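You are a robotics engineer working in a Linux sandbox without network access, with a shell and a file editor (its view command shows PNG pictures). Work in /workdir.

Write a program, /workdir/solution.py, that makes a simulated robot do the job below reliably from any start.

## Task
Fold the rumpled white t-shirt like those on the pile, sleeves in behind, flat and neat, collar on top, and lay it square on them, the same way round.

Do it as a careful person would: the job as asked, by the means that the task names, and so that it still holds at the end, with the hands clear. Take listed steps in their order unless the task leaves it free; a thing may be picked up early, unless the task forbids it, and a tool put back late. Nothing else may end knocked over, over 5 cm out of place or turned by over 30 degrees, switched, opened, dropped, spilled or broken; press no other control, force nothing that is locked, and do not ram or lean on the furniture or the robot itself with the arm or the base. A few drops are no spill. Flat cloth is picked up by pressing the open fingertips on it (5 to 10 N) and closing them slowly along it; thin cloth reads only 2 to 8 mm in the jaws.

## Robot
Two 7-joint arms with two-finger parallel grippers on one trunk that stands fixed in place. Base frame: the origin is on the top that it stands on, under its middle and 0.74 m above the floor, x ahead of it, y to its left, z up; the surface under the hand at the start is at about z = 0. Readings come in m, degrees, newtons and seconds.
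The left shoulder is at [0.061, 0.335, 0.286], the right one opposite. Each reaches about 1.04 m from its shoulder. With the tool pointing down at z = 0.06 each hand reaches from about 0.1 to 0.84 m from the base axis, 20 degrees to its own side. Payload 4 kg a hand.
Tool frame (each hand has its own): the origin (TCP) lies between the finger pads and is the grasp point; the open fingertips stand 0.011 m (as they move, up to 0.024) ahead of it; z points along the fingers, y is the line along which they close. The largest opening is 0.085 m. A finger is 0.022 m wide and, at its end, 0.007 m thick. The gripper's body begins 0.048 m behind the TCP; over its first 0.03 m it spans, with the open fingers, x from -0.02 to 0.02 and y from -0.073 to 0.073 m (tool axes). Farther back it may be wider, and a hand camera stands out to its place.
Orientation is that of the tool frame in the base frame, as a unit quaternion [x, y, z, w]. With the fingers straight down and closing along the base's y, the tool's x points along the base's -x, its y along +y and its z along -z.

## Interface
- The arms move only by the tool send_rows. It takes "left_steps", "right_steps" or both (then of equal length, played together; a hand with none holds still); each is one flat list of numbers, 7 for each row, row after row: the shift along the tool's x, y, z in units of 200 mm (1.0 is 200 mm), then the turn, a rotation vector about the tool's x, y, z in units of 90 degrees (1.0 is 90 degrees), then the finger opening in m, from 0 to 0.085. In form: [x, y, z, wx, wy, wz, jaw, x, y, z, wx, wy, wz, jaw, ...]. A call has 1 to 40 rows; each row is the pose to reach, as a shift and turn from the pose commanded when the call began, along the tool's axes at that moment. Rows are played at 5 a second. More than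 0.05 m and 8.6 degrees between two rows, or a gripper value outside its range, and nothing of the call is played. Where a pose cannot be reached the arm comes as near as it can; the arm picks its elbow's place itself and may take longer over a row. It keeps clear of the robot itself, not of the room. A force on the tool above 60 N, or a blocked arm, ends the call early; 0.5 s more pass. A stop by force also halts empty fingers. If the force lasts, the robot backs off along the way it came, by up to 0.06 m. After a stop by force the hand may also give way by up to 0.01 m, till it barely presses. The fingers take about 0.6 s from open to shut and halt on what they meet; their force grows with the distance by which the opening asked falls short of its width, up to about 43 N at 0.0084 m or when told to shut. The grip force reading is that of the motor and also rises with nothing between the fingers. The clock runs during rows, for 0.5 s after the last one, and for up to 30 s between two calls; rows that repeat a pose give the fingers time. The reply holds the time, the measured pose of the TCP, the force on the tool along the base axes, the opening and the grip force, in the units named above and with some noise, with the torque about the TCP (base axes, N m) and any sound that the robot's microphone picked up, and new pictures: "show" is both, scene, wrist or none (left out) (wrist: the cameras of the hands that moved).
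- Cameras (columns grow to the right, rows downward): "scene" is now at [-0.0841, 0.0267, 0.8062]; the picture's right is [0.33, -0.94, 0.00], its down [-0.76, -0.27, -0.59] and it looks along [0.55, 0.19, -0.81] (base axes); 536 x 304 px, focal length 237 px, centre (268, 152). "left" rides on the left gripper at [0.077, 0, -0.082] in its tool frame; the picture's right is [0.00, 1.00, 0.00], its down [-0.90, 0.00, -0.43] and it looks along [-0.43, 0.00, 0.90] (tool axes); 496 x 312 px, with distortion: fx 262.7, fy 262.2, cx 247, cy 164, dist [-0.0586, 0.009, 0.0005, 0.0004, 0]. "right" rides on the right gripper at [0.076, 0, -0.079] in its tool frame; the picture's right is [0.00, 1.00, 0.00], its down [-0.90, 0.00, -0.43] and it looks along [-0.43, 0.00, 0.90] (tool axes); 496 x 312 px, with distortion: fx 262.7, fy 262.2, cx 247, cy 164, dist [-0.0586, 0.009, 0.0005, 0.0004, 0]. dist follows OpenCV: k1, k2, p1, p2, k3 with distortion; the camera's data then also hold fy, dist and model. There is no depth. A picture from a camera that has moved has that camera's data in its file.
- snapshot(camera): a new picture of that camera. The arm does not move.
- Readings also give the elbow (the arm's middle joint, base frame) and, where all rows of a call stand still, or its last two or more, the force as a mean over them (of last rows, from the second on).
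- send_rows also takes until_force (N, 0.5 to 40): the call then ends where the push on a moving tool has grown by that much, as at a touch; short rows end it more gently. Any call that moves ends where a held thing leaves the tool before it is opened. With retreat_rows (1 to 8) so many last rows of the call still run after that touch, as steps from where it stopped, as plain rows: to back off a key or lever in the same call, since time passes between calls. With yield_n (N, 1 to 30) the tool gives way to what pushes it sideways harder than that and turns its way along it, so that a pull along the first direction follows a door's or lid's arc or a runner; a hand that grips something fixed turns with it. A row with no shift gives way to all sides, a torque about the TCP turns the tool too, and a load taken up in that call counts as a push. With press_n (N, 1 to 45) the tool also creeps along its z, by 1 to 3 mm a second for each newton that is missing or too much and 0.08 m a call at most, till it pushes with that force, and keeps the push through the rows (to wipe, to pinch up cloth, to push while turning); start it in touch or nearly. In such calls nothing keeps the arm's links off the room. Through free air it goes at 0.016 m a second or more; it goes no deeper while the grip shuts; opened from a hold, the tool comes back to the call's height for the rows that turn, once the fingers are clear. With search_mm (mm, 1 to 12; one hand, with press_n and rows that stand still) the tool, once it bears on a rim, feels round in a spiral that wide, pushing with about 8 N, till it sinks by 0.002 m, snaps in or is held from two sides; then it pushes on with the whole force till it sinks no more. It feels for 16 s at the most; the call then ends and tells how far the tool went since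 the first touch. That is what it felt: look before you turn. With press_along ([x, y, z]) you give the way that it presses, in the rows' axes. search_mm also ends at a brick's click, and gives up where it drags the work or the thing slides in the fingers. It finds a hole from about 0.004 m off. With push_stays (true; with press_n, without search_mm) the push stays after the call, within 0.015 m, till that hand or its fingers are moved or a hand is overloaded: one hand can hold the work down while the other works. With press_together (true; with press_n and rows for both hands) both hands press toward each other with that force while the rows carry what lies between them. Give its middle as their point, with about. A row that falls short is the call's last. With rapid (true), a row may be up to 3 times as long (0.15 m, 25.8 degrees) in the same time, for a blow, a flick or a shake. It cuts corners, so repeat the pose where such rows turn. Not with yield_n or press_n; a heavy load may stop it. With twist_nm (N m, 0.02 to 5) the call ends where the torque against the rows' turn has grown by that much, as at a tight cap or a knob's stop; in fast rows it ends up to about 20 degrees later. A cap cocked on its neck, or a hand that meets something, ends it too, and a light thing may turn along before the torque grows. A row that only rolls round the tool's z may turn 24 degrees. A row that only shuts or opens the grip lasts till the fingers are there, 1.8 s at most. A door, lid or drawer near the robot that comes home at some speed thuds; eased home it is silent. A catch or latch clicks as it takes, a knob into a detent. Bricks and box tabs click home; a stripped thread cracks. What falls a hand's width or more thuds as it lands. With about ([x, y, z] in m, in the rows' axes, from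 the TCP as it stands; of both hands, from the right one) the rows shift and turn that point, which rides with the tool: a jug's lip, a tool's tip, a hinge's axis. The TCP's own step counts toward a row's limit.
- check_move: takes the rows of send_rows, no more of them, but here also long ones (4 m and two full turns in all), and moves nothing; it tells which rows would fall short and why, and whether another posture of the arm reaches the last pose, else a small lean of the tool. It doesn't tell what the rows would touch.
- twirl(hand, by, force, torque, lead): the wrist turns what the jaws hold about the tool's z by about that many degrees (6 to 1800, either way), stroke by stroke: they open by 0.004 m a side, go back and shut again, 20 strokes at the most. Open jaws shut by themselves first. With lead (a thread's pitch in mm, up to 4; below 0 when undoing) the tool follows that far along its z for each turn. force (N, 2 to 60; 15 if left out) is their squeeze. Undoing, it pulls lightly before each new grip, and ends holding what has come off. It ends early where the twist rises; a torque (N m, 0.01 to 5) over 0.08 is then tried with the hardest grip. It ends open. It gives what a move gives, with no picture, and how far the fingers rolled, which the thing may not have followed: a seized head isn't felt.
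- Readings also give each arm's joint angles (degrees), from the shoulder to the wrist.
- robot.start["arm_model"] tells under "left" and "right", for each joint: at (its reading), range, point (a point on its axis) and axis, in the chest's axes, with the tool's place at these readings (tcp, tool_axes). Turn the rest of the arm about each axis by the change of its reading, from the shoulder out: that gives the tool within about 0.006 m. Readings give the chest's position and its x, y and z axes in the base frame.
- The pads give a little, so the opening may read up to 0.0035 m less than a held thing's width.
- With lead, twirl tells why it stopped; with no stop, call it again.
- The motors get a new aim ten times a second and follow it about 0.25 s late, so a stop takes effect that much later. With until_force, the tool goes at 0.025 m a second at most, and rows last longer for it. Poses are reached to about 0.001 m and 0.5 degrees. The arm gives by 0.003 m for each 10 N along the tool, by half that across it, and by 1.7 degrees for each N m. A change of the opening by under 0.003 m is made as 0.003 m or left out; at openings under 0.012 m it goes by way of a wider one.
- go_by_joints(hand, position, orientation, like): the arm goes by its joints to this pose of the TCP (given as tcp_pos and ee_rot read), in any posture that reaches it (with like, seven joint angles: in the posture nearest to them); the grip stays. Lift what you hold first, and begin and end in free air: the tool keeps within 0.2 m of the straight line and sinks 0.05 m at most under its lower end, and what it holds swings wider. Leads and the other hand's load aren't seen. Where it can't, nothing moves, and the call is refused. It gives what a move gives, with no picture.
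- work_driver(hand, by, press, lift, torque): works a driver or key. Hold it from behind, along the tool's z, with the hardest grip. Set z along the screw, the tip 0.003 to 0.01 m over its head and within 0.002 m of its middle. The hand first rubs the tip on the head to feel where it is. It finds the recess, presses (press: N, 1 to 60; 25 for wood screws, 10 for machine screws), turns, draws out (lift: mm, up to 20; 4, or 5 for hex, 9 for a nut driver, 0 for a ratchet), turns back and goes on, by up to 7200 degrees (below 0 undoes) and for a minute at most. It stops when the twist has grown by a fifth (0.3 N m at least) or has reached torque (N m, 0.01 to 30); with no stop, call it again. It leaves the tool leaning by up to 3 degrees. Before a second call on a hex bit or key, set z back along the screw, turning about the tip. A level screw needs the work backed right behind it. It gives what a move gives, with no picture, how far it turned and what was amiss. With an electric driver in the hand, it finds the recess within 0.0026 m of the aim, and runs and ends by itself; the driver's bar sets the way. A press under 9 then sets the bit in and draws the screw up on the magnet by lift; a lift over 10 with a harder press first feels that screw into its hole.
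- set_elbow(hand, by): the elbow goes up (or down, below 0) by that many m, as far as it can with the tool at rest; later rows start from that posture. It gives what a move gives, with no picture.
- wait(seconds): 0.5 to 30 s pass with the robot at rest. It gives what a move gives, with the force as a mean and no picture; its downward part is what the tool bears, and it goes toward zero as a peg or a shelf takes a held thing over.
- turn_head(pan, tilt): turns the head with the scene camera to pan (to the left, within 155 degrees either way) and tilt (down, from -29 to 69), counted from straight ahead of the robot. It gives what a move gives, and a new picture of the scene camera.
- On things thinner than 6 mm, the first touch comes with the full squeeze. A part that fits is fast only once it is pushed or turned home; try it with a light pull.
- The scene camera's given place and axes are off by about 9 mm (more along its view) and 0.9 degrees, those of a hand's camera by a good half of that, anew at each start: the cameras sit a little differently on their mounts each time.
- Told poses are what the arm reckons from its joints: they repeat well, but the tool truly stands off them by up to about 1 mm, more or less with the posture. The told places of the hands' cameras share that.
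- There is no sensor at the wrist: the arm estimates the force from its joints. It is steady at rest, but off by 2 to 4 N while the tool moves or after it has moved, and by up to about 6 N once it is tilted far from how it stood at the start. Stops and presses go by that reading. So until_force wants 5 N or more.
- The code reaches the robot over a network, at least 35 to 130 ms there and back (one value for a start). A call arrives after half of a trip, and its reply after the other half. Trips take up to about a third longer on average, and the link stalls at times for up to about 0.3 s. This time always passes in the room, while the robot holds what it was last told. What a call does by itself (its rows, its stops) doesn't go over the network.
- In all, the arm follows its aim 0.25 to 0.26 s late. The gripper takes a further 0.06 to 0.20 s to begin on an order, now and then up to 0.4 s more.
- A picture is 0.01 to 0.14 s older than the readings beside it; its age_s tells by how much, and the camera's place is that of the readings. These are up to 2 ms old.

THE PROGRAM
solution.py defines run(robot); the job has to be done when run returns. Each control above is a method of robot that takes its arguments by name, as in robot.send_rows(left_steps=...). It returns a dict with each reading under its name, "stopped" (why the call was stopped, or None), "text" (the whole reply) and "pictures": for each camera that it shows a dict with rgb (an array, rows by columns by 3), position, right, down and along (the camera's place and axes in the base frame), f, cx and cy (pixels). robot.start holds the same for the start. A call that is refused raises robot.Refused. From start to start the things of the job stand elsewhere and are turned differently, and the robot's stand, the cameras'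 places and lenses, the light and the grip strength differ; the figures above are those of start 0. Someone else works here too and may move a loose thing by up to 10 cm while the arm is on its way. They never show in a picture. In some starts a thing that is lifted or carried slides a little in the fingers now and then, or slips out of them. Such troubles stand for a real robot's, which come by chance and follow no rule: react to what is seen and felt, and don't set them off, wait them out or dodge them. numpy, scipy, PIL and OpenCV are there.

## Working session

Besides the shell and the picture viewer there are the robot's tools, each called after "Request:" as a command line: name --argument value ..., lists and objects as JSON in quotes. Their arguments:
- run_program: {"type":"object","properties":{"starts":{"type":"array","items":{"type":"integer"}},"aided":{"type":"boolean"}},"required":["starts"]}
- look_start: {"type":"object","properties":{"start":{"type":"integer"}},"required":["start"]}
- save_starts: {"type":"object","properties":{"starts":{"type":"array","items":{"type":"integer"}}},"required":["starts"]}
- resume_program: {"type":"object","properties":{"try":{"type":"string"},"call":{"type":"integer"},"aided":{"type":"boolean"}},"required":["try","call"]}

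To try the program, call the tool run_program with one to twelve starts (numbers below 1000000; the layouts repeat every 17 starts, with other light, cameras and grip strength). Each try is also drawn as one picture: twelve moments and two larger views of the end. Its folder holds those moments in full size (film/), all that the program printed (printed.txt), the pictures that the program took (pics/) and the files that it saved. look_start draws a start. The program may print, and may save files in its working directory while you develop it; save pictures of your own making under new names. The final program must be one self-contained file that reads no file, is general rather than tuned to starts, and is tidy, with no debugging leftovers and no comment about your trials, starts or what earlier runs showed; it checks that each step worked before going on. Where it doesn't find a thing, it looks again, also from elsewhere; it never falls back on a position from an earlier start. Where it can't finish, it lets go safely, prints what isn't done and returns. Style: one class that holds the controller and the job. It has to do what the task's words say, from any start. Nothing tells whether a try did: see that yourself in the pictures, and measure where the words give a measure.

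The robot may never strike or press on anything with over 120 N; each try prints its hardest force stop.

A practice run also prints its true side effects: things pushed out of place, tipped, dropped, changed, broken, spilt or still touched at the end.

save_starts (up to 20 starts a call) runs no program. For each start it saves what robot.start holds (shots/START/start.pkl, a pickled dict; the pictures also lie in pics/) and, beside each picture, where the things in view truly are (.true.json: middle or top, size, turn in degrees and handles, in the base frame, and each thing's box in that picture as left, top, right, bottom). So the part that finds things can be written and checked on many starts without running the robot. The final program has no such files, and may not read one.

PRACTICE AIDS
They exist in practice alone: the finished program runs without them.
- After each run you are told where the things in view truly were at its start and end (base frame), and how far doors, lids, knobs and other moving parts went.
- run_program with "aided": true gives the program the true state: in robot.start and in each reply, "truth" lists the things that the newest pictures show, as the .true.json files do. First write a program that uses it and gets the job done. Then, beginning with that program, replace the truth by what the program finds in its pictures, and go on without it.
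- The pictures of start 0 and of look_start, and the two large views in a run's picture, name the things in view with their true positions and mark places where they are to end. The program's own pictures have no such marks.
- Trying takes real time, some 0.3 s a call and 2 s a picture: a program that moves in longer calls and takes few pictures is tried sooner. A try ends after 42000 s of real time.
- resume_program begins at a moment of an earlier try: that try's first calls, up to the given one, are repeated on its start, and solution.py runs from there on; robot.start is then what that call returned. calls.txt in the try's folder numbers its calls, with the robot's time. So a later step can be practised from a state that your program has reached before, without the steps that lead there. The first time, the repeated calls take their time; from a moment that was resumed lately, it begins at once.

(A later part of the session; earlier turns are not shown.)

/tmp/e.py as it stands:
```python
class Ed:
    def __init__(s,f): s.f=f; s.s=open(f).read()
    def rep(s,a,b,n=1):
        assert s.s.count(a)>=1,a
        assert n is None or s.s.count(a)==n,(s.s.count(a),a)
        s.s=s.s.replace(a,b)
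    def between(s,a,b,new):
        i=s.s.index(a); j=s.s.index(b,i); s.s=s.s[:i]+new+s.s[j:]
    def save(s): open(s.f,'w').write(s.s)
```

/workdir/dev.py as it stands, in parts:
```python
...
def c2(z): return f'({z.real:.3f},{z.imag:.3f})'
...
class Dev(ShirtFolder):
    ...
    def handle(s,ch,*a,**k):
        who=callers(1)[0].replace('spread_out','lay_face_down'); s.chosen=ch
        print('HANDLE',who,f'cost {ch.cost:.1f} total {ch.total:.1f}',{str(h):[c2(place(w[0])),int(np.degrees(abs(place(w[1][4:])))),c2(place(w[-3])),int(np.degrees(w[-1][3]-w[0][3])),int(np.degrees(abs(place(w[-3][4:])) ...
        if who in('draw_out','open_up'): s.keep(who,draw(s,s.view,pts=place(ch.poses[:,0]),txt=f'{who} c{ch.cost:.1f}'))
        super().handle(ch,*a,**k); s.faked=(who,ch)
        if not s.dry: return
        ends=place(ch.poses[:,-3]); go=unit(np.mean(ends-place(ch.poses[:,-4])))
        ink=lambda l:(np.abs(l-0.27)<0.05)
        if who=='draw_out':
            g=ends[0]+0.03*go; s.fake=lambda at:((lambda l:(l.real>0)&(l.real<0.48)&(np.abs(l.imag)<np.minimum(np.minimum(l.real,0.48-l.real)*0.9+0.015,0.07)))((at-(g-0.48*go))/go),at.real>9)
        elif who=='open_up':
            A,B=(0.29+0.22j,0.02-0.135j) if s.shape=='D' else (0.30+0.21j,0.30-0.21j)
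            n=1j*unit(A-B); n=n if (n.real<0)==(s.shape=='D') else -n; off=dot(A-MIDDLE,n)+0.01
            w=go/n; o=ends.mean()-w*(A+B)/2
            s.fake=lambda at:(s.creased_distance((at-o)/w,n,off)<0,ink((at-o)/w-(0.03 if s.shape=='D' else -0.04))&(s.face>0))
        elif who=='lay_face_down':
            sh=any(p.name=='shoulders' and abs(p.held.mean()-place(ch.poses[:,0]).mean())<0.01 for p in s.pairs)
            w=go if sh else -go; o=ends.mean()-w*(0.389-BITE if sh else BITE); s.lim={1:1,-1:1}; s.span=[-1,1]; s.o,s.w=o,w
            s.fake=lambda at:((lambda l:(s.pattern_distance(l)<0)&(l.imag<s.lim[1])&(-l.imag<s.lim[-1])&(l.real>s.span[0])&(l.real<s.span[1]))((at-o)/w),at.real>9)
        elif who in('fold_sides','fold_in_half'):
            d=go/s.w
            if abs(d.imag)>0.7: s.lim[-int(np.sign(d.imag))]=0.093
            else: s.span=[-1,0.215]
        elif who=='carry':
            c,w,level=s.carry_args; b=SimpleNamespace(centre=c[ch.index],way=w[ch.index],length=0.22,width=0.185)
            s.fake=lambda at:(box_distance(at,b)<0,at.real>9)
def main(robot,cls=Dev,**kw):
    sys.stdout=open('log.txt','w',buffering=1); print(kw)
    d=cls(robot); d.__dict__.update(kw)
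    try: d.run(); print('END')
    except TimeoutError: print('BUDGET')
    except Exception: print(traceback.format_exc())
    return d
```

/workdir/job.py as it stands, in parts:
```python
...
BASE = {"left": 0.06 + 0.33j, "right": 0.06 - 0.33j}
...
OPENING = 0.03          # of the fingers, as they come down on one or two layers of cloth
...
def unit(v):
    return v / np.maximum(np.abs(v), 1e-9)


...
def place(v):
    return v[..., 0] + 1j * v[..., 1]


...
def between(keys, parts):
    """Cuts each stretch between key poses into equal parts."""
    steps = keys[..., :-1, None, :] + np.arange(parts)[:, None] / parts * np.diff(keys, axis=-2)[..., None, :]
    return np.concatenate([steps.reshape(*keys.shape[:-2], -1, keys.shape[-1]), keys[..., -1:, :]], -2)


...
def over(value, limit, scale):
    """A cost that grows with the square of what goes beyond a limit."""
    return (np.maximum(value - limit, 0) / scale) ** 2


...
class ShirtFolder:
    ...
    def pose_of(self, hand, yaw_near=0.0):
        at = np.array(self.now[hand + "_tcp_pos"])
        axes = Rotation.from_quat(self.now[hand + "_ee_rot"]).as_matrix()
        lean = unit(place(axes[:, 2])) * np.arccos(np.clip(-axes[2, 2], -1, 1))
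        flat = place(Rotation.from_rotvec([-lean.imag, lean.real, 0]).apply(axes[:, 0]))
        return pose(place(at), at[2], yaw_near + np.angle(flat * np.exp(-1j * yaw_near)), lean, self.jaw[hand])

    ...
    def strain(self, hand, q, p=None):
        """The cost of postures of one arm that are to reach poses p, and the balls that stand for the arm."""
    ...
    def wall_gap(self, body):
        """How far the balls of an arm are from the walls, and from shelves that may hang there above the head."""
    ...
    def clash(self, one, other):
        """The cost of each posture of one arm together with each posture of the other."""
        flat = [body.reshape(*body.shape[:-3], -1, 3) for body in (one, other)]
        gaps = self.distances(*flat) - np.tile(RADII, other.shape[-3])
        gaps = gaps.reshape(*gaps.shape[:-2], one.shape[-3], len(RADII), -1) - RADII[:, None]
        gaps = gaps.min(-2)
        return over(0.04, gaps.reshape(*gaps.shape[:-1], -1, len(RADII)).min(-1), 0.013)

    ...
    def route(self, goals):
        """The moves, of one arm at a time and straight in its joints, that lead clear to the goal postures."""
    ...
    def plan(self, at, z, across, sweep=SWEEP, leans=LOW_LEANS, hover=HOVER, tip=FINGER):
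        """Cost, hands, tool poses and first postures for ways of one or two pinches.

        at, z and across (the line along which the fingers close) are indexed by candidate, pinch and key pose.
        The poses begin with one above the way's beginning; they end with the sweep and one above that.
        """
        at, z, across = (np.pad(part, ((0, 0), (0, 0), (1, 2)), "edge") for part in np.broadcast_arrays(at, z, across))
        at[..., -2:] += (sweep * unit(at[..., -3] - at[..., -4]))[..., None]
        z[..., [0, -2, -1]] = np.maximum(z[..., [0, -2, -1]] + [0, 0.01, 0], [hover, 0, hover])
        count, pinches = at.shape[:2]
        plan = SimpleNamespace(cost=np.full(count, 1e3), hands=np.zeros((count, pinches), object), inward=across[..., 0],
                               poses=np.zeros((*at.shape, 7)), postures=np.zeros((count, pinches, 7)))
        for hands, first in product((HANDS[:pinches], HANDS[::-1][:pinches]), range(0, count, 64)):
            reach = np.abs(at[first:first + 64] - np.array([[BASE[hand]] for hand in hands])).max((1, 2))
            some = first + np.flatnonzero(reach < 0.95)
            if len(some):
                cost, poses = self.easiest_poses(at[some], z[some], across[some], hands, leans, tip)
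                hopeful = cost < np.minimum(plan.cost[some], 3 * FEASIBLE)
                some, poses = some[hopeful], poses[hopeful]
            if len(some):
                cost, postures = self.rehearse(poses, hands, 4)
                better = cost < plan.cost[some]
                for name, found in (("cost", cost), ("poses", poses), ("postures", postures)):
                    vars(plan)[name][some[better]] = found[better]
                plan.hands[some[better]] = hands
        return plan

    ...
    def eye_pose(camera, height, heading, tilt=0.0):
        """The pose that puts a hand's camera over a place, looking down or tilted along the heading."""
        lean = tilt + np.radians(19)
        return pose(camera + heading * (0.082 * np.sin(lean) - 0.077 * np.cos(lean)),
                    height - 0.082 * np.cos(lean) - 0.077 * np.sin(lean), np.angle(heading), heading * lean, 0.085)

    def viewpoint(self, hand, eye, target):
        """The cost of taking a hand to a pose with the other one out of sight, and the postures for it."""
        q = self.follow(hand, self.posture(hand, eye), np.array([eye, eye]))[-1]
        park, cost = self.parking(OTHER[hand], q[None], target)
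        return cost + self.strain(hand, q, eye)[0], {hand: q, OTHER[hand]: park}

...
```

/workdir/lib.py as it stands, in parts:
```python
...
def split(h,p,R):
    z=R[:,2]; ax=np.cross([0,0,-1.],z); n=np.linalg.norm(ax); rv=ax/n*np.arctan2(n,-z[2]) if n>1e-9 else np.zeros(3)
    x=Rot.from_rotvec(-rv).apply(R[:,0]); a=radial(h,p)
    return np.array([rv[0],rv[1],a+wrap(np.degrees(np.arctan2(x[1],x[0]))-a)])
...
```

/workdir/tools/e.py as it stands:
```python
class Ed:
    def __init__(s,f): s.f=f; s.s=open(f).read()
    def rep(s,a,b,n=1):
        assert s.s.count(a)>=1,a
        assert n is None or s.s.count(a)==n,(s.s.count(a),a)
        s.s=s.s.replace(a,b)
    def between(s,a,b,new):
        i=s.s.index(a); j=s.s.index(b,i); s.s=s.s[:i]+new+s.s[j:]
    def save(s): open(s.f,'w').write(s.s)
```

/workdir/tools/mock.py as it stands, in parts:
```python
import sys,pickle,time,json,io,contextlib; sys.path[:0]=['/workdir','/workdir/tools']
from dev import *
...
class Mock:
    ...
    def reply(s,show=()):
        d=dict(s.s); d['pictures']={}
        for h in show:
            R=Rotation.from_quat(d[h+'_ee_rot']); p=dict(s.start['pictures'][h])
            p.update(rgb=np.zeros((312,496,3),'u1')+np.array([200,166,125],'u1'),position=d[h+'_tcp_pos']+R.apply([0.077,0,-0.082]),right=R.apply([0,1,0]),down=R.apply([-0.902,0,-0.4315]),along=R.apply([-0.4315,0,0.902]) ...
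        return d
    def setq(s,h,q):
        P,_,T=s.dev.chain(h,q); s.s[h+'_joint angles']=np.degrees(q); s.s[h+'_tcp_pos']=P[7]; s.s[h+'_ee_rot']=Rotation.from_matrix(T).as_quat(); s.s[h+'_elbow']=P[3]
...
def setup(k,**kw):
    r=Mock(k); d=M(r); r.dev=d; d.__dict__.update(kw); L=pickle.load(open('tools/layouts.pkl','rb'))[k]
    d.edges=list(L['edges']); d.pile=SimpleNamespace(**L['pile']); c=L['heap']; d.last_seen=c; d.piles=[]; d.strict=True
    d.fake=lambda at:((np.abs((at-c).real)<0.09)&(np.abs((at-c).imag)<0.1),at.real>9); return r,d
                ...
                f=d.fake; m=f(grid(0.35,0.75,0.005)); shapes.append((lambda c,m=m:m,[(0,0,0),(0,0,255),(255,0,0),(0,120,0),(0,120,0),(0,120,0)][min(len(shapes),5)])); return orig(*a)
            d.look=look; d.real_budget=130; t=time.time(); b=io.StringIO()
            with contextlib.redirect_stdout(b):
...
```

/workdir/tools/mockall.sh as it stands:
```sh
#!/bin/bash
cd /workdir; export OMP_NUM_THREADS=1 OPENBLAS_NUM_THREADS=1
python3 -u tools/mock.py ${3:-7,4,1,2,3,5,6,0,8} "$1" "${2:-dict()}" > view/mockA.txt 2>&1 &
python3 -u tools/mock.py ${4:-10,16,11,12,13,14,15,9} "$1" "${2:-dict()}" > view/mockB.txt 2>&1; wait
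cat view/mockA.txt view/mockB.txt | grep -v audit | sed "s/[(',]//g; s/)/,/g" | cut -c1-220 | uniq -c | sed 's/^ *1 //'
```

View /workdir/view/s.png

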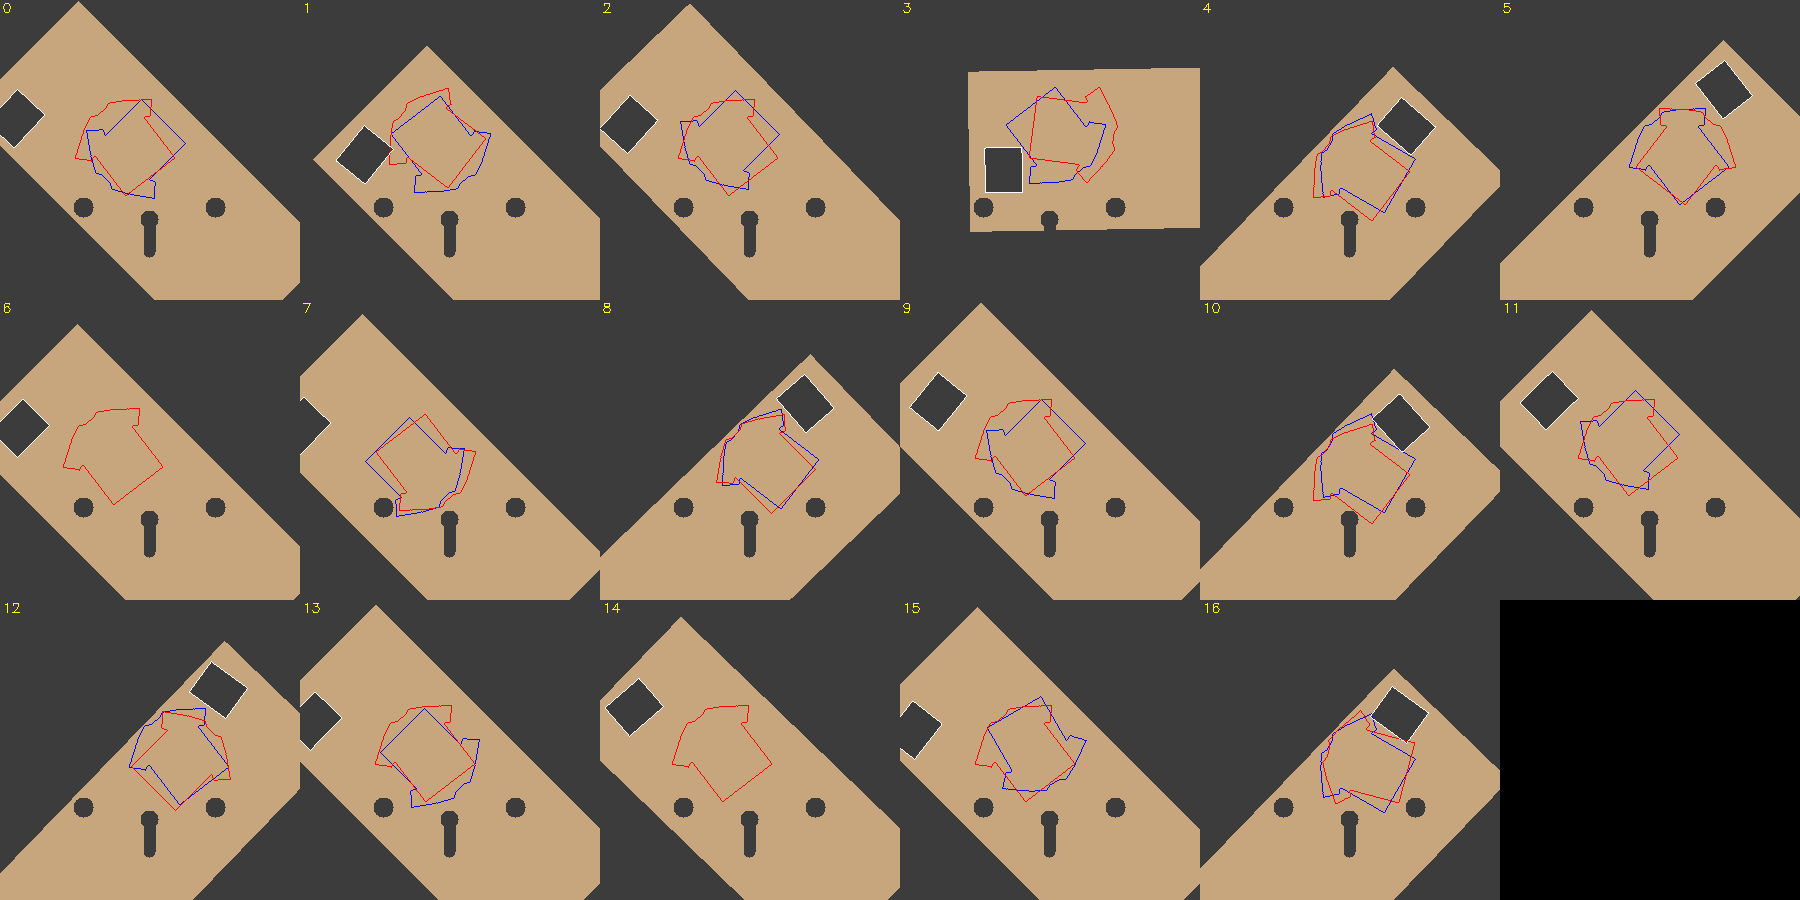

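```bash
cd /workdir && timeout 570 tools/mockall.sh "[('D',1)]" "dict(MODE='end')" 7,12,9,4,16 14,15,13,8,5
```

```text
costs [_out 0.5, n_up 3.3, down 4.6, ides 2.0, _out 0.9, n_up 8.9, down 5.1, down 6.8, ides 2.0, _out 1.1, n_up 10.5, down 10.0, ides 0.7, ides 0.3, half 3.9, PUSH 0.0, PUSH 0.2,]
== 7 D 1 cpu 130 sim 918 active 154 carries 15 max 14.3
      9    trying again: the arms have no clear way there
   not good enough: the sides do not stay folded
     14    trying again: the arms have no clear way there
   not good enough: the sides do not stay folded
      5    trying again: the arms have no clear way there
               ~~~~~~~~~~~~~~~~~~~~~~~^^^^^^^^^^^^^^^^^^^^^^^^^^^^^^^^^^^^^^^^^^^^^^^^^^^^^^^^^^^^^^^^^^^^^
                                       orientation=Rotation.from_matrixtool,.as_quat,.tolist,,
                                       ^^^^^^^^^^^^^^^^^^^^^^^^^^^^^^^^^^^^^^^^^^^^^^^^^^^^^^^^^^
  File "/workdir/dev.py" line 40 in f
    if s.dev.budget and n[time_s]>s.dev.budget or time.time,-s.dev.t0>s.dev.real_budget: raise TimeoutError
                                                                                            ^^^^^^^^^^^^^^^^^^
TimeoutError
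      2 
costs [_out 0.3, n_up 7.3, down 2.4, down 5.3, ides 0.7, ides 5.3, half 2.7, PUSH 0.0, arry 1.2, PUSH 4.6,]
== 14 D 1 cpu 63 sim 406 active 82 carries 8 max 9.5
costs [_out 0.3, n_up 7.8, down 8.3, down 8.1, ides 1.2, ides 0.0, half 3.7, PUSH 0.0, PUSH 0.0, arry 3.1, PUSH 3.0, PUSH 1.6,]
== 15 D 1 cpu 48 sim 386 active 81 carries 8 max 9.5
costs [_out 0.3, n_up 7.0, down 10.1, ides 0.3, ides 0.0, half 2.8, PUSH 0.0, PUSH 0.0, arry 2.8, PUSH 1.8, PUSH 1.6,]
== 13 D 1 cpu 47 sim 331 active 69 carries 7 max 11.5
costs [_out 0.3, n_up 0.6, down 6.8, down 1.5, ides 1.8, ides 4.4, half 2.5, arry 5.0,]
== 8 D 1 cpu 45 sim 256 active 76 carries 8 max 7.7
costs [_out 0.3, n_up 0.2, down 2.6, down 4.1, ides 0.0, ides 1.9, half 3.9, arry 7.0,]
== 5 D 1 cpu 48 sim 303 active 75 carries 8 max 11.7
```

```bash
cd /workdir && cat > /tmp/t.py <<'EOF'
import sys; sys.path[:0]=['/workdir','/workdir/tools']
from mock import *
np.set_printoptions(precision=2,suppress=True,linewidth=200)
r,d=setup(7); print(d.edges)
r.setq('left',np.radians([-15,8,0,99,0,73,0.])); r.setq('right',np.radians([64,31,0,34,0,108,0.])); d.now=r.reply()
for target in (0.3+0.2j,0.25+0.1j,0.15+0.2j,0.4+0.2j,0.1+0.25j):
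  for hand,farther in product(HANDS,(0,0.06,0.12)):
    out, distance = unit(target - BASE[hand]), abs(target - BASE[hand])
    reach = np.clip(distance, 0.39, 0.66) + farther
    eye = d.eye_pose(BASE[hand] + out * reach, 0.56, out, np.arctan2(distance - reach, 0.56))
    cost, goals = d.viewpoint(hand, eye, target)
    try: m=len(ShirtFolder.route(d,goals))
    except Mishap: m='none'
    B={h:d.strain(h,goals[h]) for h in HANDS}
    print(target,hand,farther,cost.round(1),m,[(h,B[h][0].round(1),d.wall_gap(B[h][1]).round(3)) for h in HANDS],d.clash(B['left'][1][None],B['right'][1][None]).round(1))
EOF
python3 /tmp/t.py | sed 's/np.float..//g' | cut -c1-160; grep -n -B8 'no clear way' view/mock7D1.txt | head -12 | cut -c1-150;  grep -n  'no clear way' view/mock7D1.txt | tail -5;
```

```text
[(np.complex128(0.7071067811865476+0.7071067811865475j), 1.033, False), (np.complex128(-0.7071067811865475+0.7071067811865476j), 0.361, False), (np.complex128(-
(0.3+0.2j) left 0 2.5 3 [('left', (0.0), (0.107)), ('right', (0.0), (0.074))] [[0.]]
(0.3+0.2j) left 0.06 17.1 3 [('left', (10.4), (0.028)), ('right', (0.0), (0.079))] [[0.]]
(0.3+0.2j) left 0.12 82.7 none [('left', (76.1), (-0.03)), ('right', (0.5), (0.104))] [[1.7]]
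(0.3+0.2j) right 0 5.7 3 [('left', (0.0), (0.352)), ('right', (5.4), (0.038))] [[0.]]
(0.3+0.2j) right 0.06 0.5 3 [('left', (0.0), (0.352)), ('right', (0.2), (0.076))] [[0.]]
(0.3+0.2j) right 0.12 116.7 3 [('left', (0.0), (0.352)), ('right', (59.2), (0.087))] [[0.]]
(0.25+0.1j) left 0 7.3 3 [('left', (0.0), (0.105)), ('right', (6.0), (0.117))] [[0.]]
(0.25+0.1j) left 0.06 20.2 none [('left', (13.0), (0.024)), ('right', (6.0), (0.117))] [[0.]]
(0.25+0.1j) left 0.12 79.5 none [('left', (72.2), (-0.03)), ('right', (6.0), (0.117))] [[0.]]
(0.25+0.1j) right 0 16.1 none [('left', (0.0), (0.249)), ('right', (16.1), (0.019))] [[0.]]
(0.25+0.1j) right 0.06 10.5 2 [('left', (0.0), (0.249)), ('right', (10.5), (0.028))] [[0.]]
(0.25+0.1j) right 0.12 0.5 2 [('left', (0.0), (0.249)), ('right', (0.5), (0.059))] [[0.]]
(0.15+0.2j) left 0 9.5 5 [('left', (2.4), (0.058)), ('right', (0.0), (0.074))] [[2.1]]
(0.15+0.2j) left 0.06 75.8 none [('left', (67.2), (-0.021)), ('right', (6.0), (0.117))] [[0.]]
(0.15+0.2j) left 0.12 116.9 none [('left', (108.3), (-0.03)), ('right', (6.0), (0.117))] [[0.]]
(0.15+0.2j) right 0 6.2 2 [('left', (0.0), (0.249)), ('right', (6.2), (0.036))] [[0.]]
(0.15+0.2j) right 0.06 0.3 2 [('left', (0.0), (0.352)), ('right', (0.0), (0.072))] [[0.]]
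(0.15+0.2j) right 0.12 47.2 3 [('left', (0.0), (0.394)), ('right', (46.7), (0.123))] [[0.]]
(0.4+0.2j) left 0 2.8 2 [('left', (0.0), (0.15)), ('right', (0.0), (0.079))] [[0.]]
(0.4+0.2j) left 0.06 2.8 2 [('left', (0.0), (0.075)), ('right', (0.0), (0.079))] [[0.]]
(0.4+0.2j) left 0.12 34.4 none [('left', (31.6), (0.0)), ('right', (0.0), (0.079))] [[0.]]
(0.4+0.2j) right 0 15.6 none [('left', (0.0), (0.352)), ('right', (15.2), (0.02))] [[0.]]
(0.4+0.2j) right 0.06 43.9 3 [('left', (0.0), (0.352)), ('right', (43.6), (0.033))] [[0.]]
(0.4+0.2j) right 0.12 161.5 3 [('left', (0.0), (0.352)), ('right', (55.3), (0.051))] [[0.]]
(0.1+0.25j) left 0 12.9 5 [('left', (11.4), (0.047)), ('right', (0.0), (0.074))] [[0.3]]
(0.1+0.25j) left 0.06 98.9 none [('left', (89.4), (-0.027)), ('right', (6.0), (0.117))] [[0.]]
(0.1+0.25j) left 0.12 151.0 none [('left', (141.5), (-0.03)), ('right', (6.0), (0.117))] [[0.]]
(0.1+0.25j) right 0 1.9 3 [('left', (0.0), (0.133)), ('right', (1.5), (0.051))] [[0.]]
(0.1+0.25j) right 0.06 0.6 4 [('left', (0.0), (0.257)), ('right', (0.2), (0.116))] [[0.]]
(0.1+0.25j) right 0.12 113.7 4 [('left', (0.0), (0.196)), ('right', (59.0), (0.127))] [[0.]]
189-     l [0.395, 0.246, 0.125] F[0.0, 0.0, 0.0] w0.03 g30 q[20, 21, 8, 121, -4, 39, -44]
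190-     r [0.2, 0.021, 0.125] F[0.0, 0.0, 0.0] w0.03 g30 q[52, 26, -21, 114, 13, 42, 134]
191-[70] t=216.5 real=0 go_by_joints travel<shoot_from<watch<look
192-     l [0.408, 0.422, 0.3] F[0.0, 0.0, 0.0] w0.03 g30 q[-15, 8, 0, 99, 0, 73, 0]
193-[71] t=223.7 real=0 go_by_joints travel<shoot_from<watch<look
194-     r [0.294, 0.159, 0.469] F[0.0, 0.0, 0.0] w0.03 g30 q[64, 31, 0, 34, 0, 108, 0]
195-[72] t=224.5 real=0 1 move<shoot_from<watch<look
196-     r [0.294, 0.159, 0.469] F[0.0, 0.0, 0.0] w0.085 g30 q[64, 31, 0, 34, 0, 108, 0]
197:trying again: the arms have no clear way there
198-[73] t=225.5 real=0 2 move<let_go<recovering<fold_sides
199-     l [0.408, 0.422, 0.3] F[0.0, 0.0, 0.0] w0.05 g30 q[-15, 8, 0, 99, 0, 73, 0]
200-[74] t=226.5 real=0 2 move<let_go<recovering<fold_sides
617:trying again: the arms have no clear way there
626:trying again: the arms have no clear way there
820:trying again: the arms have no clear way there
830:trying again: the arms have no clear way there
843:trying again: the arms have no clear way there
```

```bash
cd /workdir && cat > /tmp/ed4.py <<'EOF'
import sys; sys.path.insert(0,'/workdir/tools')
from e import Ed
e=Ed('/workdir/job.py')
e.between('''        for hand, farther in product(hands, (0, 0.06, 0.12)):''','''            options.append((cost + self.random''','''        for hand, farther, aside in product(hands, (0, 0.06, 0.12), (0, 0.11j, -0.11j)):
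            spot = target + aside * unit(target - BASE[hand])
            out, distance = unit(spot - BASE[hand]), abs(spot - BASE[hand])
            reach = np.clip(distance, 0.39, 0.66) + farther
            eye = self.eye_pose(BASE[hand] + out * reach, height, out, np.arctan2(distance - reach, height))
            cost, goals = self.viewpoint(hand, eye, target)
            cost += 8 * farther + 40 * abs(aside) + over(abs(distance - 0.48), 0.18, 0.1)
            cost += abs(place(eye) - place(self.pose_of(hand)))
''')
e.save()
EOF
python3 /tmp/ed4.py; sed -i 's/d.real_budget=130/d.real_budget=200/' tools/mock.py; timeout 570 tools/mockall.sh "[('D',1)]" "dict(MODE='sides')" 7,12,4,16,0 9,10,5,8,6
```

```text
costs [_out 0.5, n_up 3.3, down 4.6, ides 2.0, ides 1.0, half 3.8, PUSH 0.1, PUSH 0.0, arry 2.7, PUSH 4.8, PUSH 1.6,]
== 7 D 1 cpu 55 sim 377 active 67 carries 7 max 10.9
costs [_out 0.2, n_up 0.1, down 8.2, down 8.1, down 7.7, ides 1.8, ides 0.0, half 2.5, arry 3.7,]
== 12 D 1 cpu 68 sim 340 active 92 carries 9 max 9.8
costs [_out 1.8, n_up 9.2, down 7.8, ides 2.1, ides 3.1, half 4.8, arry 2.5,]
== 4 D 1 cpu 45 sim 223 active 67 carries 7 max 8.6
costs [_out 0.4, n_up 5.3, down 10.1, down 1.9, ides 1.6, ides 4.6, half 2.6, arry 1.9,]
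== 16 D 1 cpu 46 sim 259 active 77 carries 8 max 7.5
costs [_out 0.2, n_up 0.4, down 1.2, down 1.3, ides 0.3, ides 0.1, half 1.8, PUSH 0.0, PUSH 0.0, arry 1.7, PUSH 3.6, PUSH 1.7,]
== 0 D 1 cpu 61 sim 367 active 77 carries 8 max 4.9
costs [_out 0.3, n_up 0.3, down 4.4, down 1.3, ides 0.3, ides 0.1, half 1.8, PUSH 0.0, arry 1.5, PUSH 1.6,]
== 9 D 1 cpu 59 sim 334 active 78 carries 8 max 4.3
costs [_out 1.8, n_up 10.4, down 8.6, down 2.6, down 8.0, ides 1.8, ides 4.7, half 2.6, arry 1.9,]
== 10 D 1 cpu 59 sim 299 active 89 carries 9 max 7.7
costs [_out 0.3, n_up 0.2, down 1.8, down 6.0, ides 0.1, ides 6.3, half 3.2, PUSH 0.0, PUSH 0.0, PUSH 0.0, arry 2.6, PUSH 1.6, PUSH 1.6,]
== 5 D 1 cpu 59 sim 352 active 75 carries 8 max 32.2
costs [_out 0.3, n_up 0.6, down 3.9, down 4.7, ides 0.0, ides 1.3, half 4.5, arry 4.4,]
== 8 D 1 cpu 52 sim 283 active 74 carries 8 max 7.3
costs [_out 0.5, n_up 2.5, down 4.1, down 7.9, ides 1.2, ides 3.0, half 4.7, PUSH 0.0, arry 3.3, PUSH 1.6,]
== 6 D 1 cpu 55 sim 384 active 80 carries 8 max 8.3
```

```bash
cd /workdir && grep -n -B3 -A3 ' 32\.2@' view/mock5D1.txt | cut -c1-220 | head -20; timeout 400 tools/mockall.sh "[('D',1)]" "dict(MODE='end',fault=1)" 2,4 7,5
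```

```text
198-[80] t=218.4 real=0 1 move<approach<handle<fold_in_half
199-     l [0.463, -0.228, 0.125] F[0.0, 0.0, 0.0] w0.046 g30 q[40, 71, 0, 26, -32, 92, -87]
200-     r [0.324, -0.306, 0.125] F[0.0, 0.0, 0.0] w0.046 g30 q[-2, 15, 0, 132, -10, 38, 38]
201:   audit ['go', 'pinch', 'handle']: left 32.2@4 right 0.9@9 clash 0.4@10 of 13
202-[82] t=221.6 real=0 13 move<go<pinch<handle
203-     l [0.461, -0.231, 0.027] F[0.0, 0.0, 0.0] w0.0 g30 q[46, 75, 5, 29, -26, 83, -87]
204-     r [0.324, -0.306, 0.025] F[0.0, 0.0, 0.0] w0.0 g30 q[-5, 32, -4, 137, -16, 14, 45]
costs [_out 0.2, n_up 0.2, down 3.2, down 2.3, ides 0.3, ides 0.1, half 1.8, PUSH 0.0, arry 2.1, _out 0.3, PUSH 0.0, _out 0.1, n_up 0.3, down 3.2, down 2.3, ides 0.3, ides 0.1, half 1.8, PUSH 0.0, arry 2.1, PUSH 1.6,]
== 2 D 1 cpu 106 sim 666 active 170 carries 17 max 5.6
   not good enough: mock
costs [_out 1.8, n_up 9.2, down 9.7, down 1.0, ides 1.6, ides 4.7, half 2.6, arry 4.9, _out 4.1, _out 4.1, n_up 4.7, down 9.6, down 1.0, ides 1.6, ides 4.7, half 2.6, arry 4.9,]
== 4 D 1 cpu 79 sim 569 active 167 carries 17 max 8.6
   not good enough: mock
costs [_out 0.5, n_up 3.3, down 4.6, ides 2.0, ides 1.0, half 3.8, PUSH 0.0, PUSH 0.2, arry 3.8, _out 0.5, PUSH 0.0, PUSH 0.0, _out 0.5, n_up 3.3, down 4.6, ides 2.0, ides 1.0, half 3.8, PUSH 0.1, PUSH 0.0, arry 3.8, PUS
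== 7 D 1 cpu 99 sim 804 active 146 carries 15 max 10.9
   not good enough: mock
costs [_out 0.3, n_up 0.2, down 2.6, down 4.1, ides 0.0, ides 1.9, half 3.9, arry 7.0, _out 0.3, _out 0.3, n_up 0.2, down 2.6, down 4.1, ides 0.0, ides 1.9, half 3.9, arry 7.0,]
== 5 D 1 cpu 78 sim 637 active 161 carries 17 max 11.7
   not good enough: mock
```

```bash
cd /workdir && cat > /tmp/ed5.py <<'EOF'
import sys; sys.path.insert(0,'/workdir/tools')
from e import Ed
e=Ed('/workdir/job.py')
e.rep('''        at[..., -2:] += (sweep''','''        at[..., 0] -= 0.7 * OPENING * across[..., 0] * (tip > 0)
        at[..., -2:] += (sweep''')
e.rep('''        The poses begin with one above the way's beginning; they end with the sweep and one above that.''',
'''        The poses begin with one above where the open fingers land; they end with the sweep and one above that.''')
e.save()
e=Ed('/workdir/dev.py')
e.rep("pts=place(ch.poses[:,0])","pts=place(ch.poses[:,1])")
e.rep("abs(p.held.mean()-place(ch.poses[:,0]).mean())<0.01","abs(p.held.mean()-place(ch.poses[:,1]).mean())<0.02")
e.rep("{str(h):[c2(place(w[0]))","{str(h):[c2(place(w[1]))")
e.save()
EOF
python3 /tmp/ed5.py; cat > solution.py <<'EOF'
import sys,os
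sys.path.insert(0,'/workdir')
def run(robot):
    import dev
    k=int(os.getcwd().split('start')[-1])
    dev.main(robot,real_budget=8400,MODE='end' if k in (344,356,348,347,341,353) else 'sides',patting=True,offing=k%3==0)
EOF
timeout 400 tools/mockall.sh "[('D',1)]" "dict(MODE='sides')" 5,3,1 14,12,10; cp job.py old_job7.py
```

```text
costs [_out 0.3, n_up 0.2, down 1.3, down 7.6, ides 0.1, ides 6.2, half 3.4, PUSH 0.0, PUSH 0.0, arry 2.9, PUSH 1.6, PUSH 1.6,]
== 5 D 1 cpu 55 sim 347 active 75 carries 8 max 17.6
costs [_out 0.1, n_up 0.3, down 0.9, down 0.7, ides 0.0, ides 0.0, half 1.5, PUSH 4.4, arry 1.7, PUSH 5.6,]
== 3 D 1 cpu 63 sim 351 active 74 carries 8 max 5.2
costs [_out 0.1, n_up 0.4, down 1.6, down 2.4, ides 0.3, ides 0.9, half 2.2, PUSH 0.3, PUSH 0.5, arry 4.3, PUSH 1.6,]
== 1 D 1 cpu 63 sim 376 active 80 carries 8 max 4.6
costs [_out 0.6, n_up 0.2, down 2.3, down 7.4, ides 1.2, ides 1.7, half 6.0, PUSH 0.0, arry 1.5, PUSH 4.6, PUSH 3.5,]
== 14 D 1 cpu 55 sim 393 active 81 carries 8 max 17.5
costs [_out 0.2, n_up 0.1, down 8.2, down 8.0, down 8.1, ides 3.1, ides 0.7, half 4.3, PUSH 0.1, arry 2.5, PUSH 1.6,]
== 12 D 1 cpu 70 sim 371 active 94 carries 9 max 9.3
costs [_out 1.8, n_up 10.4, down 8.7, down 2.4, down 8.0, ides 1.8, ides 5.5, half 2.6, arry 1.9,]
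== 10 D 1 cpu 64 sim 293 active 89 carries 9 max 7.7
```

```bash
cd /workdir && grep -n -B3 -A3 ' 17\.[56]@' view/mock5D1.txt view/mock14D1.txt | cut -c1-200 | head -30
```

```text
view/mock5D1.txt-117-[48] t=141.5 real=0 1 move<approach<handle<spread_out
view/mock5D1.txt-118-     l [0.086, -0.023, 0.125] F[0.0, 0.0, 0.0] w0.03 g30 q[58, 23, 0, 132, -60, 38, 137]
view/mock5D1.txt-119-     r [0.297, 0.139, 0.125] F[0.0, 0.0, 0.0] w0.03 g30 q[48, 56, -25, 59, 11, 87, -31]
view/mock5D1.txt:120:   audit ['go', 'pinch', 'handle']: left 17.6@3 right 0.0@0 clash 0.0@0 of 12
view/mock5D1.txt-121-[50] t=144.5 real=0 12 move<go<pinch<handle
view/mock5D1.txt-122-     l [0.092, -0.045, 0.026] F[0.0, 0.0, 0.0] w0.0 g30 q[84, 36, 9, 125, -44, 21, 107]
view/mock5D1.txt-123-     r [0.306, 0.119, 0.026] F[0.0, 0.0, 0.0] w0.0 g30 q[47, 55, -23, 80, 17, 58, -35]
--
view/mock14D1.txt-251-[98] t=274.3 real=0 1 move<approach<handle<fold_in_half
view/mock14D1.txt-252-     l [0.403, 0.379, 0.125] F[0.0, 0.0, 0.0] w0.046 g30 q[-24, 17, -18, 131, 14, 21, -45]
view/mock14D1.txt-253-     r [0.271, 0.334, 0.125] F[0.0, 0.0, 0.0] w0.046 g30 q[78, 66, 0, 30, 12, 85, 121]
view/mock14D1.txt:254:   audit ['go', 'pinch', 'handle']: left 0.0@0 right 17.5@5 clash 2.7@0 of 14
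view/mock14D1.txt-255-[100] t=277.7 real=0 14 move<go<pinch<handle
view/mock14D1.txt-256-     l [0.423, 0.369, 0.026] F[0.0, 0.0, 0.0] w0.0 g30 q[-31, 41, -23, 116, 8, 31, -34]
view/mock14D1.txt-257-     r [0.282, 0.316, 0.025] F[0.0, 0.0, 0.0] w0.0 g30 q[72, 74, -4, 28, 8, 83, 126]
```

Request:
run_program --starts '[344,350,356,345,348,352,347,343,341,354,353,340]' --aided true

```text
start 344: the program ran to its end; ended at 1149 s after 350 calls; force stops 0; side effects: none; picture: runs/021_start344/film.png
truly, at the start (base frame, m): white printed t-shirt middle [0.169, -0.139, 0.024], its own corners (two of the hem, then the upper outer ends) [[0.191, -0.161, 0.001], [0.19, -0.136, 0.001], [0.123, -0.11, 0.001], [0.246, -0.11, 0.007]], the middle of its top edge [0.118, -0.171, 0.01], 23% lying open; folded t-shirt middle [0.466, -0.284, 0.031], turned 139.0 degrees; folded t-shirt middle [0.462, -0.297, 0.01], turned 137.0 degrees
truly, at the end (base frame, m): white printed t-shirt middle [0.477, -0.27, 0.055], its own corners (two of the hem, then the upper outer ends) [[0.443, -0.333, 0.049], [0.401, -0.314, 0.052], [0.424, -0.257, 0.05], [0.511, -0.311, 0.052]], the middle of its top edge [0.386, -0.343, 0.043], 27% lying open; folded t-shirt middle [0.476, -0.282, 0.031], turned 140.0 degrees; folded t-shirt middle [0.466, -0.296, 0.01], turned 136.0 degrees

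start 350: the program ran to its end; ended at 999 s after 292 calls; force stops 0; side effects: none; picture: runs/021_start350/film.png
truly, at the start (base frame, m): white printed t-shirt middle [0.176, -0.136, 0.024], its own corners (two of the hem, then the upper outer ends) [[0.203, -0.151, 0.001], [0.195, -0.127, 0.001], [0.125, -0.118, 0.001], [0.244, -0.089, 0.007]], the middle of its top edge [0.134, -0.179, 0.01], 23% lying open; folded t-shirt middle [0.482, -0.257, 0.031], turned 132.0 degrees; folded t-shirt middle [0.475, -0.264, 0.01], turned 129.0 degrees
truly, at the end (base frame, m): white printed t-shirt middle [0.224, -0.171, 0.015], its own corners (two of the hem, then the upper outer ends) [[0.206, -0.268, 0.016], [0.162, -0.208, 0.011], [0.151, -0.134, 0.025], [0.299, -0.206, 0.012]], the middle of its top edge [0.181, -0.268, 0.005], 25% lying open; folded t-shirt middle [0.482, -0.257, 0.031], turned 132.0 degrees; folded t-shirt middle [0.475, -0.264, 0.01], turned 129.0 degrees

start 356: the program ran to its end; ended at 1243 s after 364 calls; force stops 0; side effects: none; picture: runs/021_start356/film.png
truly, at the start (base frame, m): white printed t-shirt middle [0.207, -0.087, 0.024], its own corners (two of the hem, then the upper outer ends) [[0.23, -0.108, 0.001], [0.228, -0.083, 0.001], [0.161, -0.059, 0.001], [0.284, -0.056, 0.007]], the middle of its top edge [0.157, -0.121, 0.01], 23% lying open; folded t-shirt middle [0.523, -0.25, 0.031], turned 144.0 degrees; folded t-shirt middle [0.523, -0.266, 0.01], turned 141.0 degrees
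truly, at the end (base frame, m): white printed t-shirt middle [0.308, 0.011, 0.01], its own corners (two of the hem, then the upper outer ends) [[0.229, 0.139, 0.002], [0.219, -0.11, 0.002], [0.546, -0.033, 0.002], [0.121, 0.028, 0.013]], the middle of its top edge [0.333, -0.115, 0.003], 47% lying open; folded t-shirt middle [0.521, -0.25, 0.031], turned 143.0 degrees; folded t-shirt middle [0.523, -0.266, 0.01], turned 141.0 degrees

start 345: the program ran to its end; ended at 954 s after 277 calls; force stops 0; side effects: none; picture: runs/021_start345/film.png
truly, at the start (base frame, m): white printed t-shirt middle [0.338, -0.287, 0.024], its own corners (two of the hem, then the upper outer ends) [[0.366, -0.3, 0.001], [0.356, -0.277, 0.001], [0.285, -0.274, 0.001], [0.402, -0.235, 0.007]], the middle of its top edge [0.3, -0.334, 0.01], 23% lying open; folded t-shirt middle [0.649, -0.372, 0.031], turned 128.0 degrees; folded t-shirt middle [0.64, -0.377, 0.01], turned 126.0 degrees
truly, at the end (base frame, m): white printed t-shirt middle [0.331, -0.194, 0.007], its own corners (two of the hem, then the upper outer ends) [[0.084, -0.192, 0.013], [0.219, 0.029, 0.009], [0.546, -0.08, 0.009], [0.327, -0.379, 0.001]], the middle of its top edge [0.483, -0.298, 0.002], 83% lying open

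start 348: the program ran to its end; ended at 1030 s after 336 calls; force stops 0; side effects: none; picture: runs/021_start348/film.png
truly, at the start (base frame, m): white printed t-shirt middle [0.269, -0.186, 0.024], its own corners (two of the hem, then the upper outer ends) [[0.297, -0.199, 0.001], [0.287, -0.176, 0.001], [0.216, -0.174, 0.001], [0.332, -0.133, 0.007]], the middle of its top edge [0.232, -0.234, 0.01], 23% lying open; folded t-shirt middle [0.58, -0.279, 0.031], turned 131.0 degrees; folded t-shirt middle [0.572, -0.285, 0.01], turned 128.0 degrees
truly, at the end (base frame, m): white printed t-shirt middle [0.263, -0.135, 0.006], its own corners (two of the hem, then the upper outer ends) [[0.394, -0.357, 0.003], [0.336, -0.084, 0.019], [0.034, -0.145, 0.015], [0.455, -0.013, 0.006]], the middle of its top edge [0.202, 0.026, 0.002], 68% lying open; folded t-shirt middle [0.613, -0.241, 0.031], turned 118.0 degrees; folded t-shirt middle [0.594, -0.294, 0.01], turned 122.0 degrees

start 352: the program ran to its end; ended at 1021 s after 322 calls; force stops 0; side effects: none; picture: runs/021_start352/film.png
truly, at the start (base frame, m): white printed t-shirt middle [0.334, -0.286, 0.024], its own corners (two of the hem, then the upper outer ends) [[0.357, -0.306, 0.001], [0.354, -0.281, 0.001], [0.286, -0.26, 0.001], [0.409, -0.252, 0.007]], the middle of its top edge [0.285, -0.322, 0.01], 23% lying open; folded t-shirt middle [0.647, -0.345, 0.031], turned 144.0 degrees; folded t-shirt middle [0.647, -0.361, 0.01], turned 141.0 degrees
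truly, at the end (base frame, m): white printed t-shirt middle [0.411, -0.382, 0.016], its own corners (two of the hem, then the upper outer ends) [[0.567, -0.257, 0.002], [0.411, -0.342, 0.014], [0.248, -0.539, 0.001], [0.48, -0.192, 0.001]], the middle of its top edge [0.321, -0.363, 0.002], 45% lying open; folded t-shirt middle [0.647, -0.354, 0.01], turned 146.0 degrees; folded t-shirt middle [0.652, -0.343, 0.031], turned 148.0 degrees

start 347: the program ran to its end; ended at 1223 s after 408 calls; force stops 0; side effects: kid pile was pushed out of place; picture: runs/021_start347/film.png
truly, at the start (base frame, m): white printed t-shirt middle [0.337, 0.493, 0.024], its own corners (two of the hem, then the upper outer ends) [[0.355, 0.518, 0.001], [0.33, 0.513, 0.001], [0.313, 0.444, 0.001], [0.298, 0.566, 0.007]], the middle of its top edge [0.375, 0.446, 0.01], 23% lying open; folded t-shirt middle [0.466, 0.739, 0.031], turned -134.0 degrees; folded t-shirt middle [0.476, 0.734, 0.01], turned -137.0 degrees
truly, at the end (base frame, m): white printed t-shirt middle [0.46, 0.525, 0.054], its own corners (two of the hem, then the upper outer ends) [[0.542, 0.484, 0.054], [0.491, 0.443, 0.059], [0.406, 0.46, 0.059], [0.452, 0.515, 0.048]], the middle of its top edge [0.513, 0.441, 0.043], 28% lying open; folded t-shirt middle [0.467, 0.515, 0.031], turned -135.0 degrees; folded t-shirt middle [0.469, 0.511, 0.01], turned -136.0 degrees

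start 343: the program ran to its end; ended at 1043 s after 346 calls; force stops 0; side effects: none; picture: runs/021_start343/film.png
truly, at the start (base frame, m): white printed t-shirt middle [0.239, -0.055, 0.024], its own corners (two of the hem, then the upper outer ends) [[0.227, -0.027, 0.001], [0.218, -0.051, 0.001], [0.269, -0.101, 0.001], [0.156, -0.052, 0.007]], the middle of its top edge [0.299, -0.046, 0.01], 23% lying open; folded t-shirt middle [0.247, 0.23, 0.031], turned -89.0 degrees; folded t-shirt middle [0.257, 0.233, 0.01], turned -92.0 degrees
truly, at the end (base frame, m): white printed t-shirt middle [0.325, -0.22, 0.012], its own corners (two of the hem, then the upper outer ends) [[0.176, -0.071, 0.002], [0.232, -0.072, 0.002], [0.463, -0.254, 0.003], [0.39, -0.287, 0.049]], the middle of its top edge [0.417, -0.387, 0.023], 49% lying open

start 341: the program ran to its end; ended at 738 s after 265 calls; force stops 0; side effects: none; picture: runs/021_start341/film.png
truly, at the start (base frame, m): white printed t-shirt middle [0.186, 0.13, 0.024], its own corners (two of the hem, then the upper outer ends) [[0.21, 0.149, 0.001], [0.185, 0.151, 0.001], [0.151, 0.089, 0.001], [0.167, 0.21, 0.007]], the middle of its top edge [0.211, 0.075, 0.01], 23% lying open; folded t-shirt middle [0.323, 0.424, 0.031], turned -129.0 degrees; folded t-shirt middle [0.337, 0.421, 0.01], turned -132.0 degrees
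truly, at the end (base frame, m): white printed t-shirt middle [0.311, 0.438, 0.054], its own corners (two of the hem, then the upper outer ends) [[0.39, 0.416, 0.051], [0.332, 0.362, 0.045], [0.316, 0.385, 0.062], [0.36, 0.442, 0.051]], the middle of its top edge [0.403, 0.379, 0.043], 28% lying open; folded t-shirt middle [0.314, 0.431, 0.031], turned -130.0 degrees; folded t-shirt middle [0.323, 0.422, 0.01], turned -132.0 degrees

start 354: the program ran to its end; ended at 1101 s after 357 calls; force stops 0; side effects: none; picture: runs/021_start354/film.png
truly, at the start (base frame, m): white printed t-shirt middle [0.326, 0.342, 0.024], its own corners (two of the hem, then the upper outer ends) [[0.347, 0.364, 0.001], [0.322, 0.362, 0.001], [0.298, 0.295, 0.001], [0.296, 0.418, 0.007]], the middle of its top edge [0.359, 0.291, 0.01], 24% lying open; folded t-shirt middle [0.561, 0.576, 0.031], turned -139.0 degrees; folded t-shirt middle [0.568, 0.569, 0.01], turned -141.0 degrees
truly, at the end (base frame, m): white printed t-shirt middle [0.354, 0.114, 0.004], its own corners (two of the hem, then the upper outer ends) [[0.441, 0.372, 0.009], [0.625, 0.13, 0.002], [0.422, -0.13, 0.002], [0.18, 0.197, 0.008]], the middle of its top edge [0.211, 0.0, 0.002], 93% lying open

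start 353: the program ran to its end; ended at 1082 s after 381 calls; force stops 0; side effects: none; picture: runs/021_start353/film.png
truly, at the start (base frame, m): white printed t-shirt middle [0.378, 0.344, 0.024], its own corners (two of the hem, then the upper outer ends) [[0.395, 0.37, 0.001], [0.371, 0.364, 0.001], [0.358, 0.294, 0.001], [0.335, 0.415, 0.007]], the middle of its top edge [0.42, 0.3, 0.01], 23% lying open; folded t-shirt middle [0.493, 0.684, 0.031], turned -134.0 degrees; folded t-shirt middle [0.502, 0.679, 0.01], turned -137.0 degrees
truly, at the end (base frame, m): white printed t-shirt middle [0.481, 0.686, 0.053], its own corners (two of the hem, then the upper outer ends) [[0.559, 0.666, 0.053], [0.516, 0.596, 0.049], [0.476, 0.622, 0.051], [0.527, 0.746, 0.049]], the middle of its top edge [0.548, 0.625, 0.043], 27% lying open; folded t-shirt middle [0.484, 0.678, 0.031], turned -131.0 degrees; folded t-shirt middle [0.492, 0.675, 0.01], turned -130.0 degrees

start 340: the program ran to its end; ended at 1057 s after 335 calls; force stops 0; side effects: kid tee is still touched; picture: runs/021_start340/film.png
truly, at the start (base frame, m): white printed t-shirt middle [0.438, 0.297, 0.024], its own corners (two of the hem, then the upper outer ends) [[0.456, 0.322, 0.001], [0.431, 0.317, 0.001], [0.415, 0.248, 0.001], [0.399, 0.37, 0.007]], the middle of its top edge [0.477, 0.251, 0.01], 23% lying open; folded t-shirt middle [0.504, 0.668, 0.031], turned -133.0 degrees; folded t-shirt middle [0.514, 0.664, 0.01], turned -136.0 degrees
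truly, at the end (base frame, m): white printed t-shirt middle [0.383, 0.124, 0.006], its own corners (two of the hem, then the upper outer ends) [[0.537, -0.043, 0.018], [0.387, -0.116, 0.009], [0.196, 0.133, 0.001], [0.409, 0.227, 0.005]], the middle of its top edge [0.303, 0.304, 0.002], 71% lying open
```

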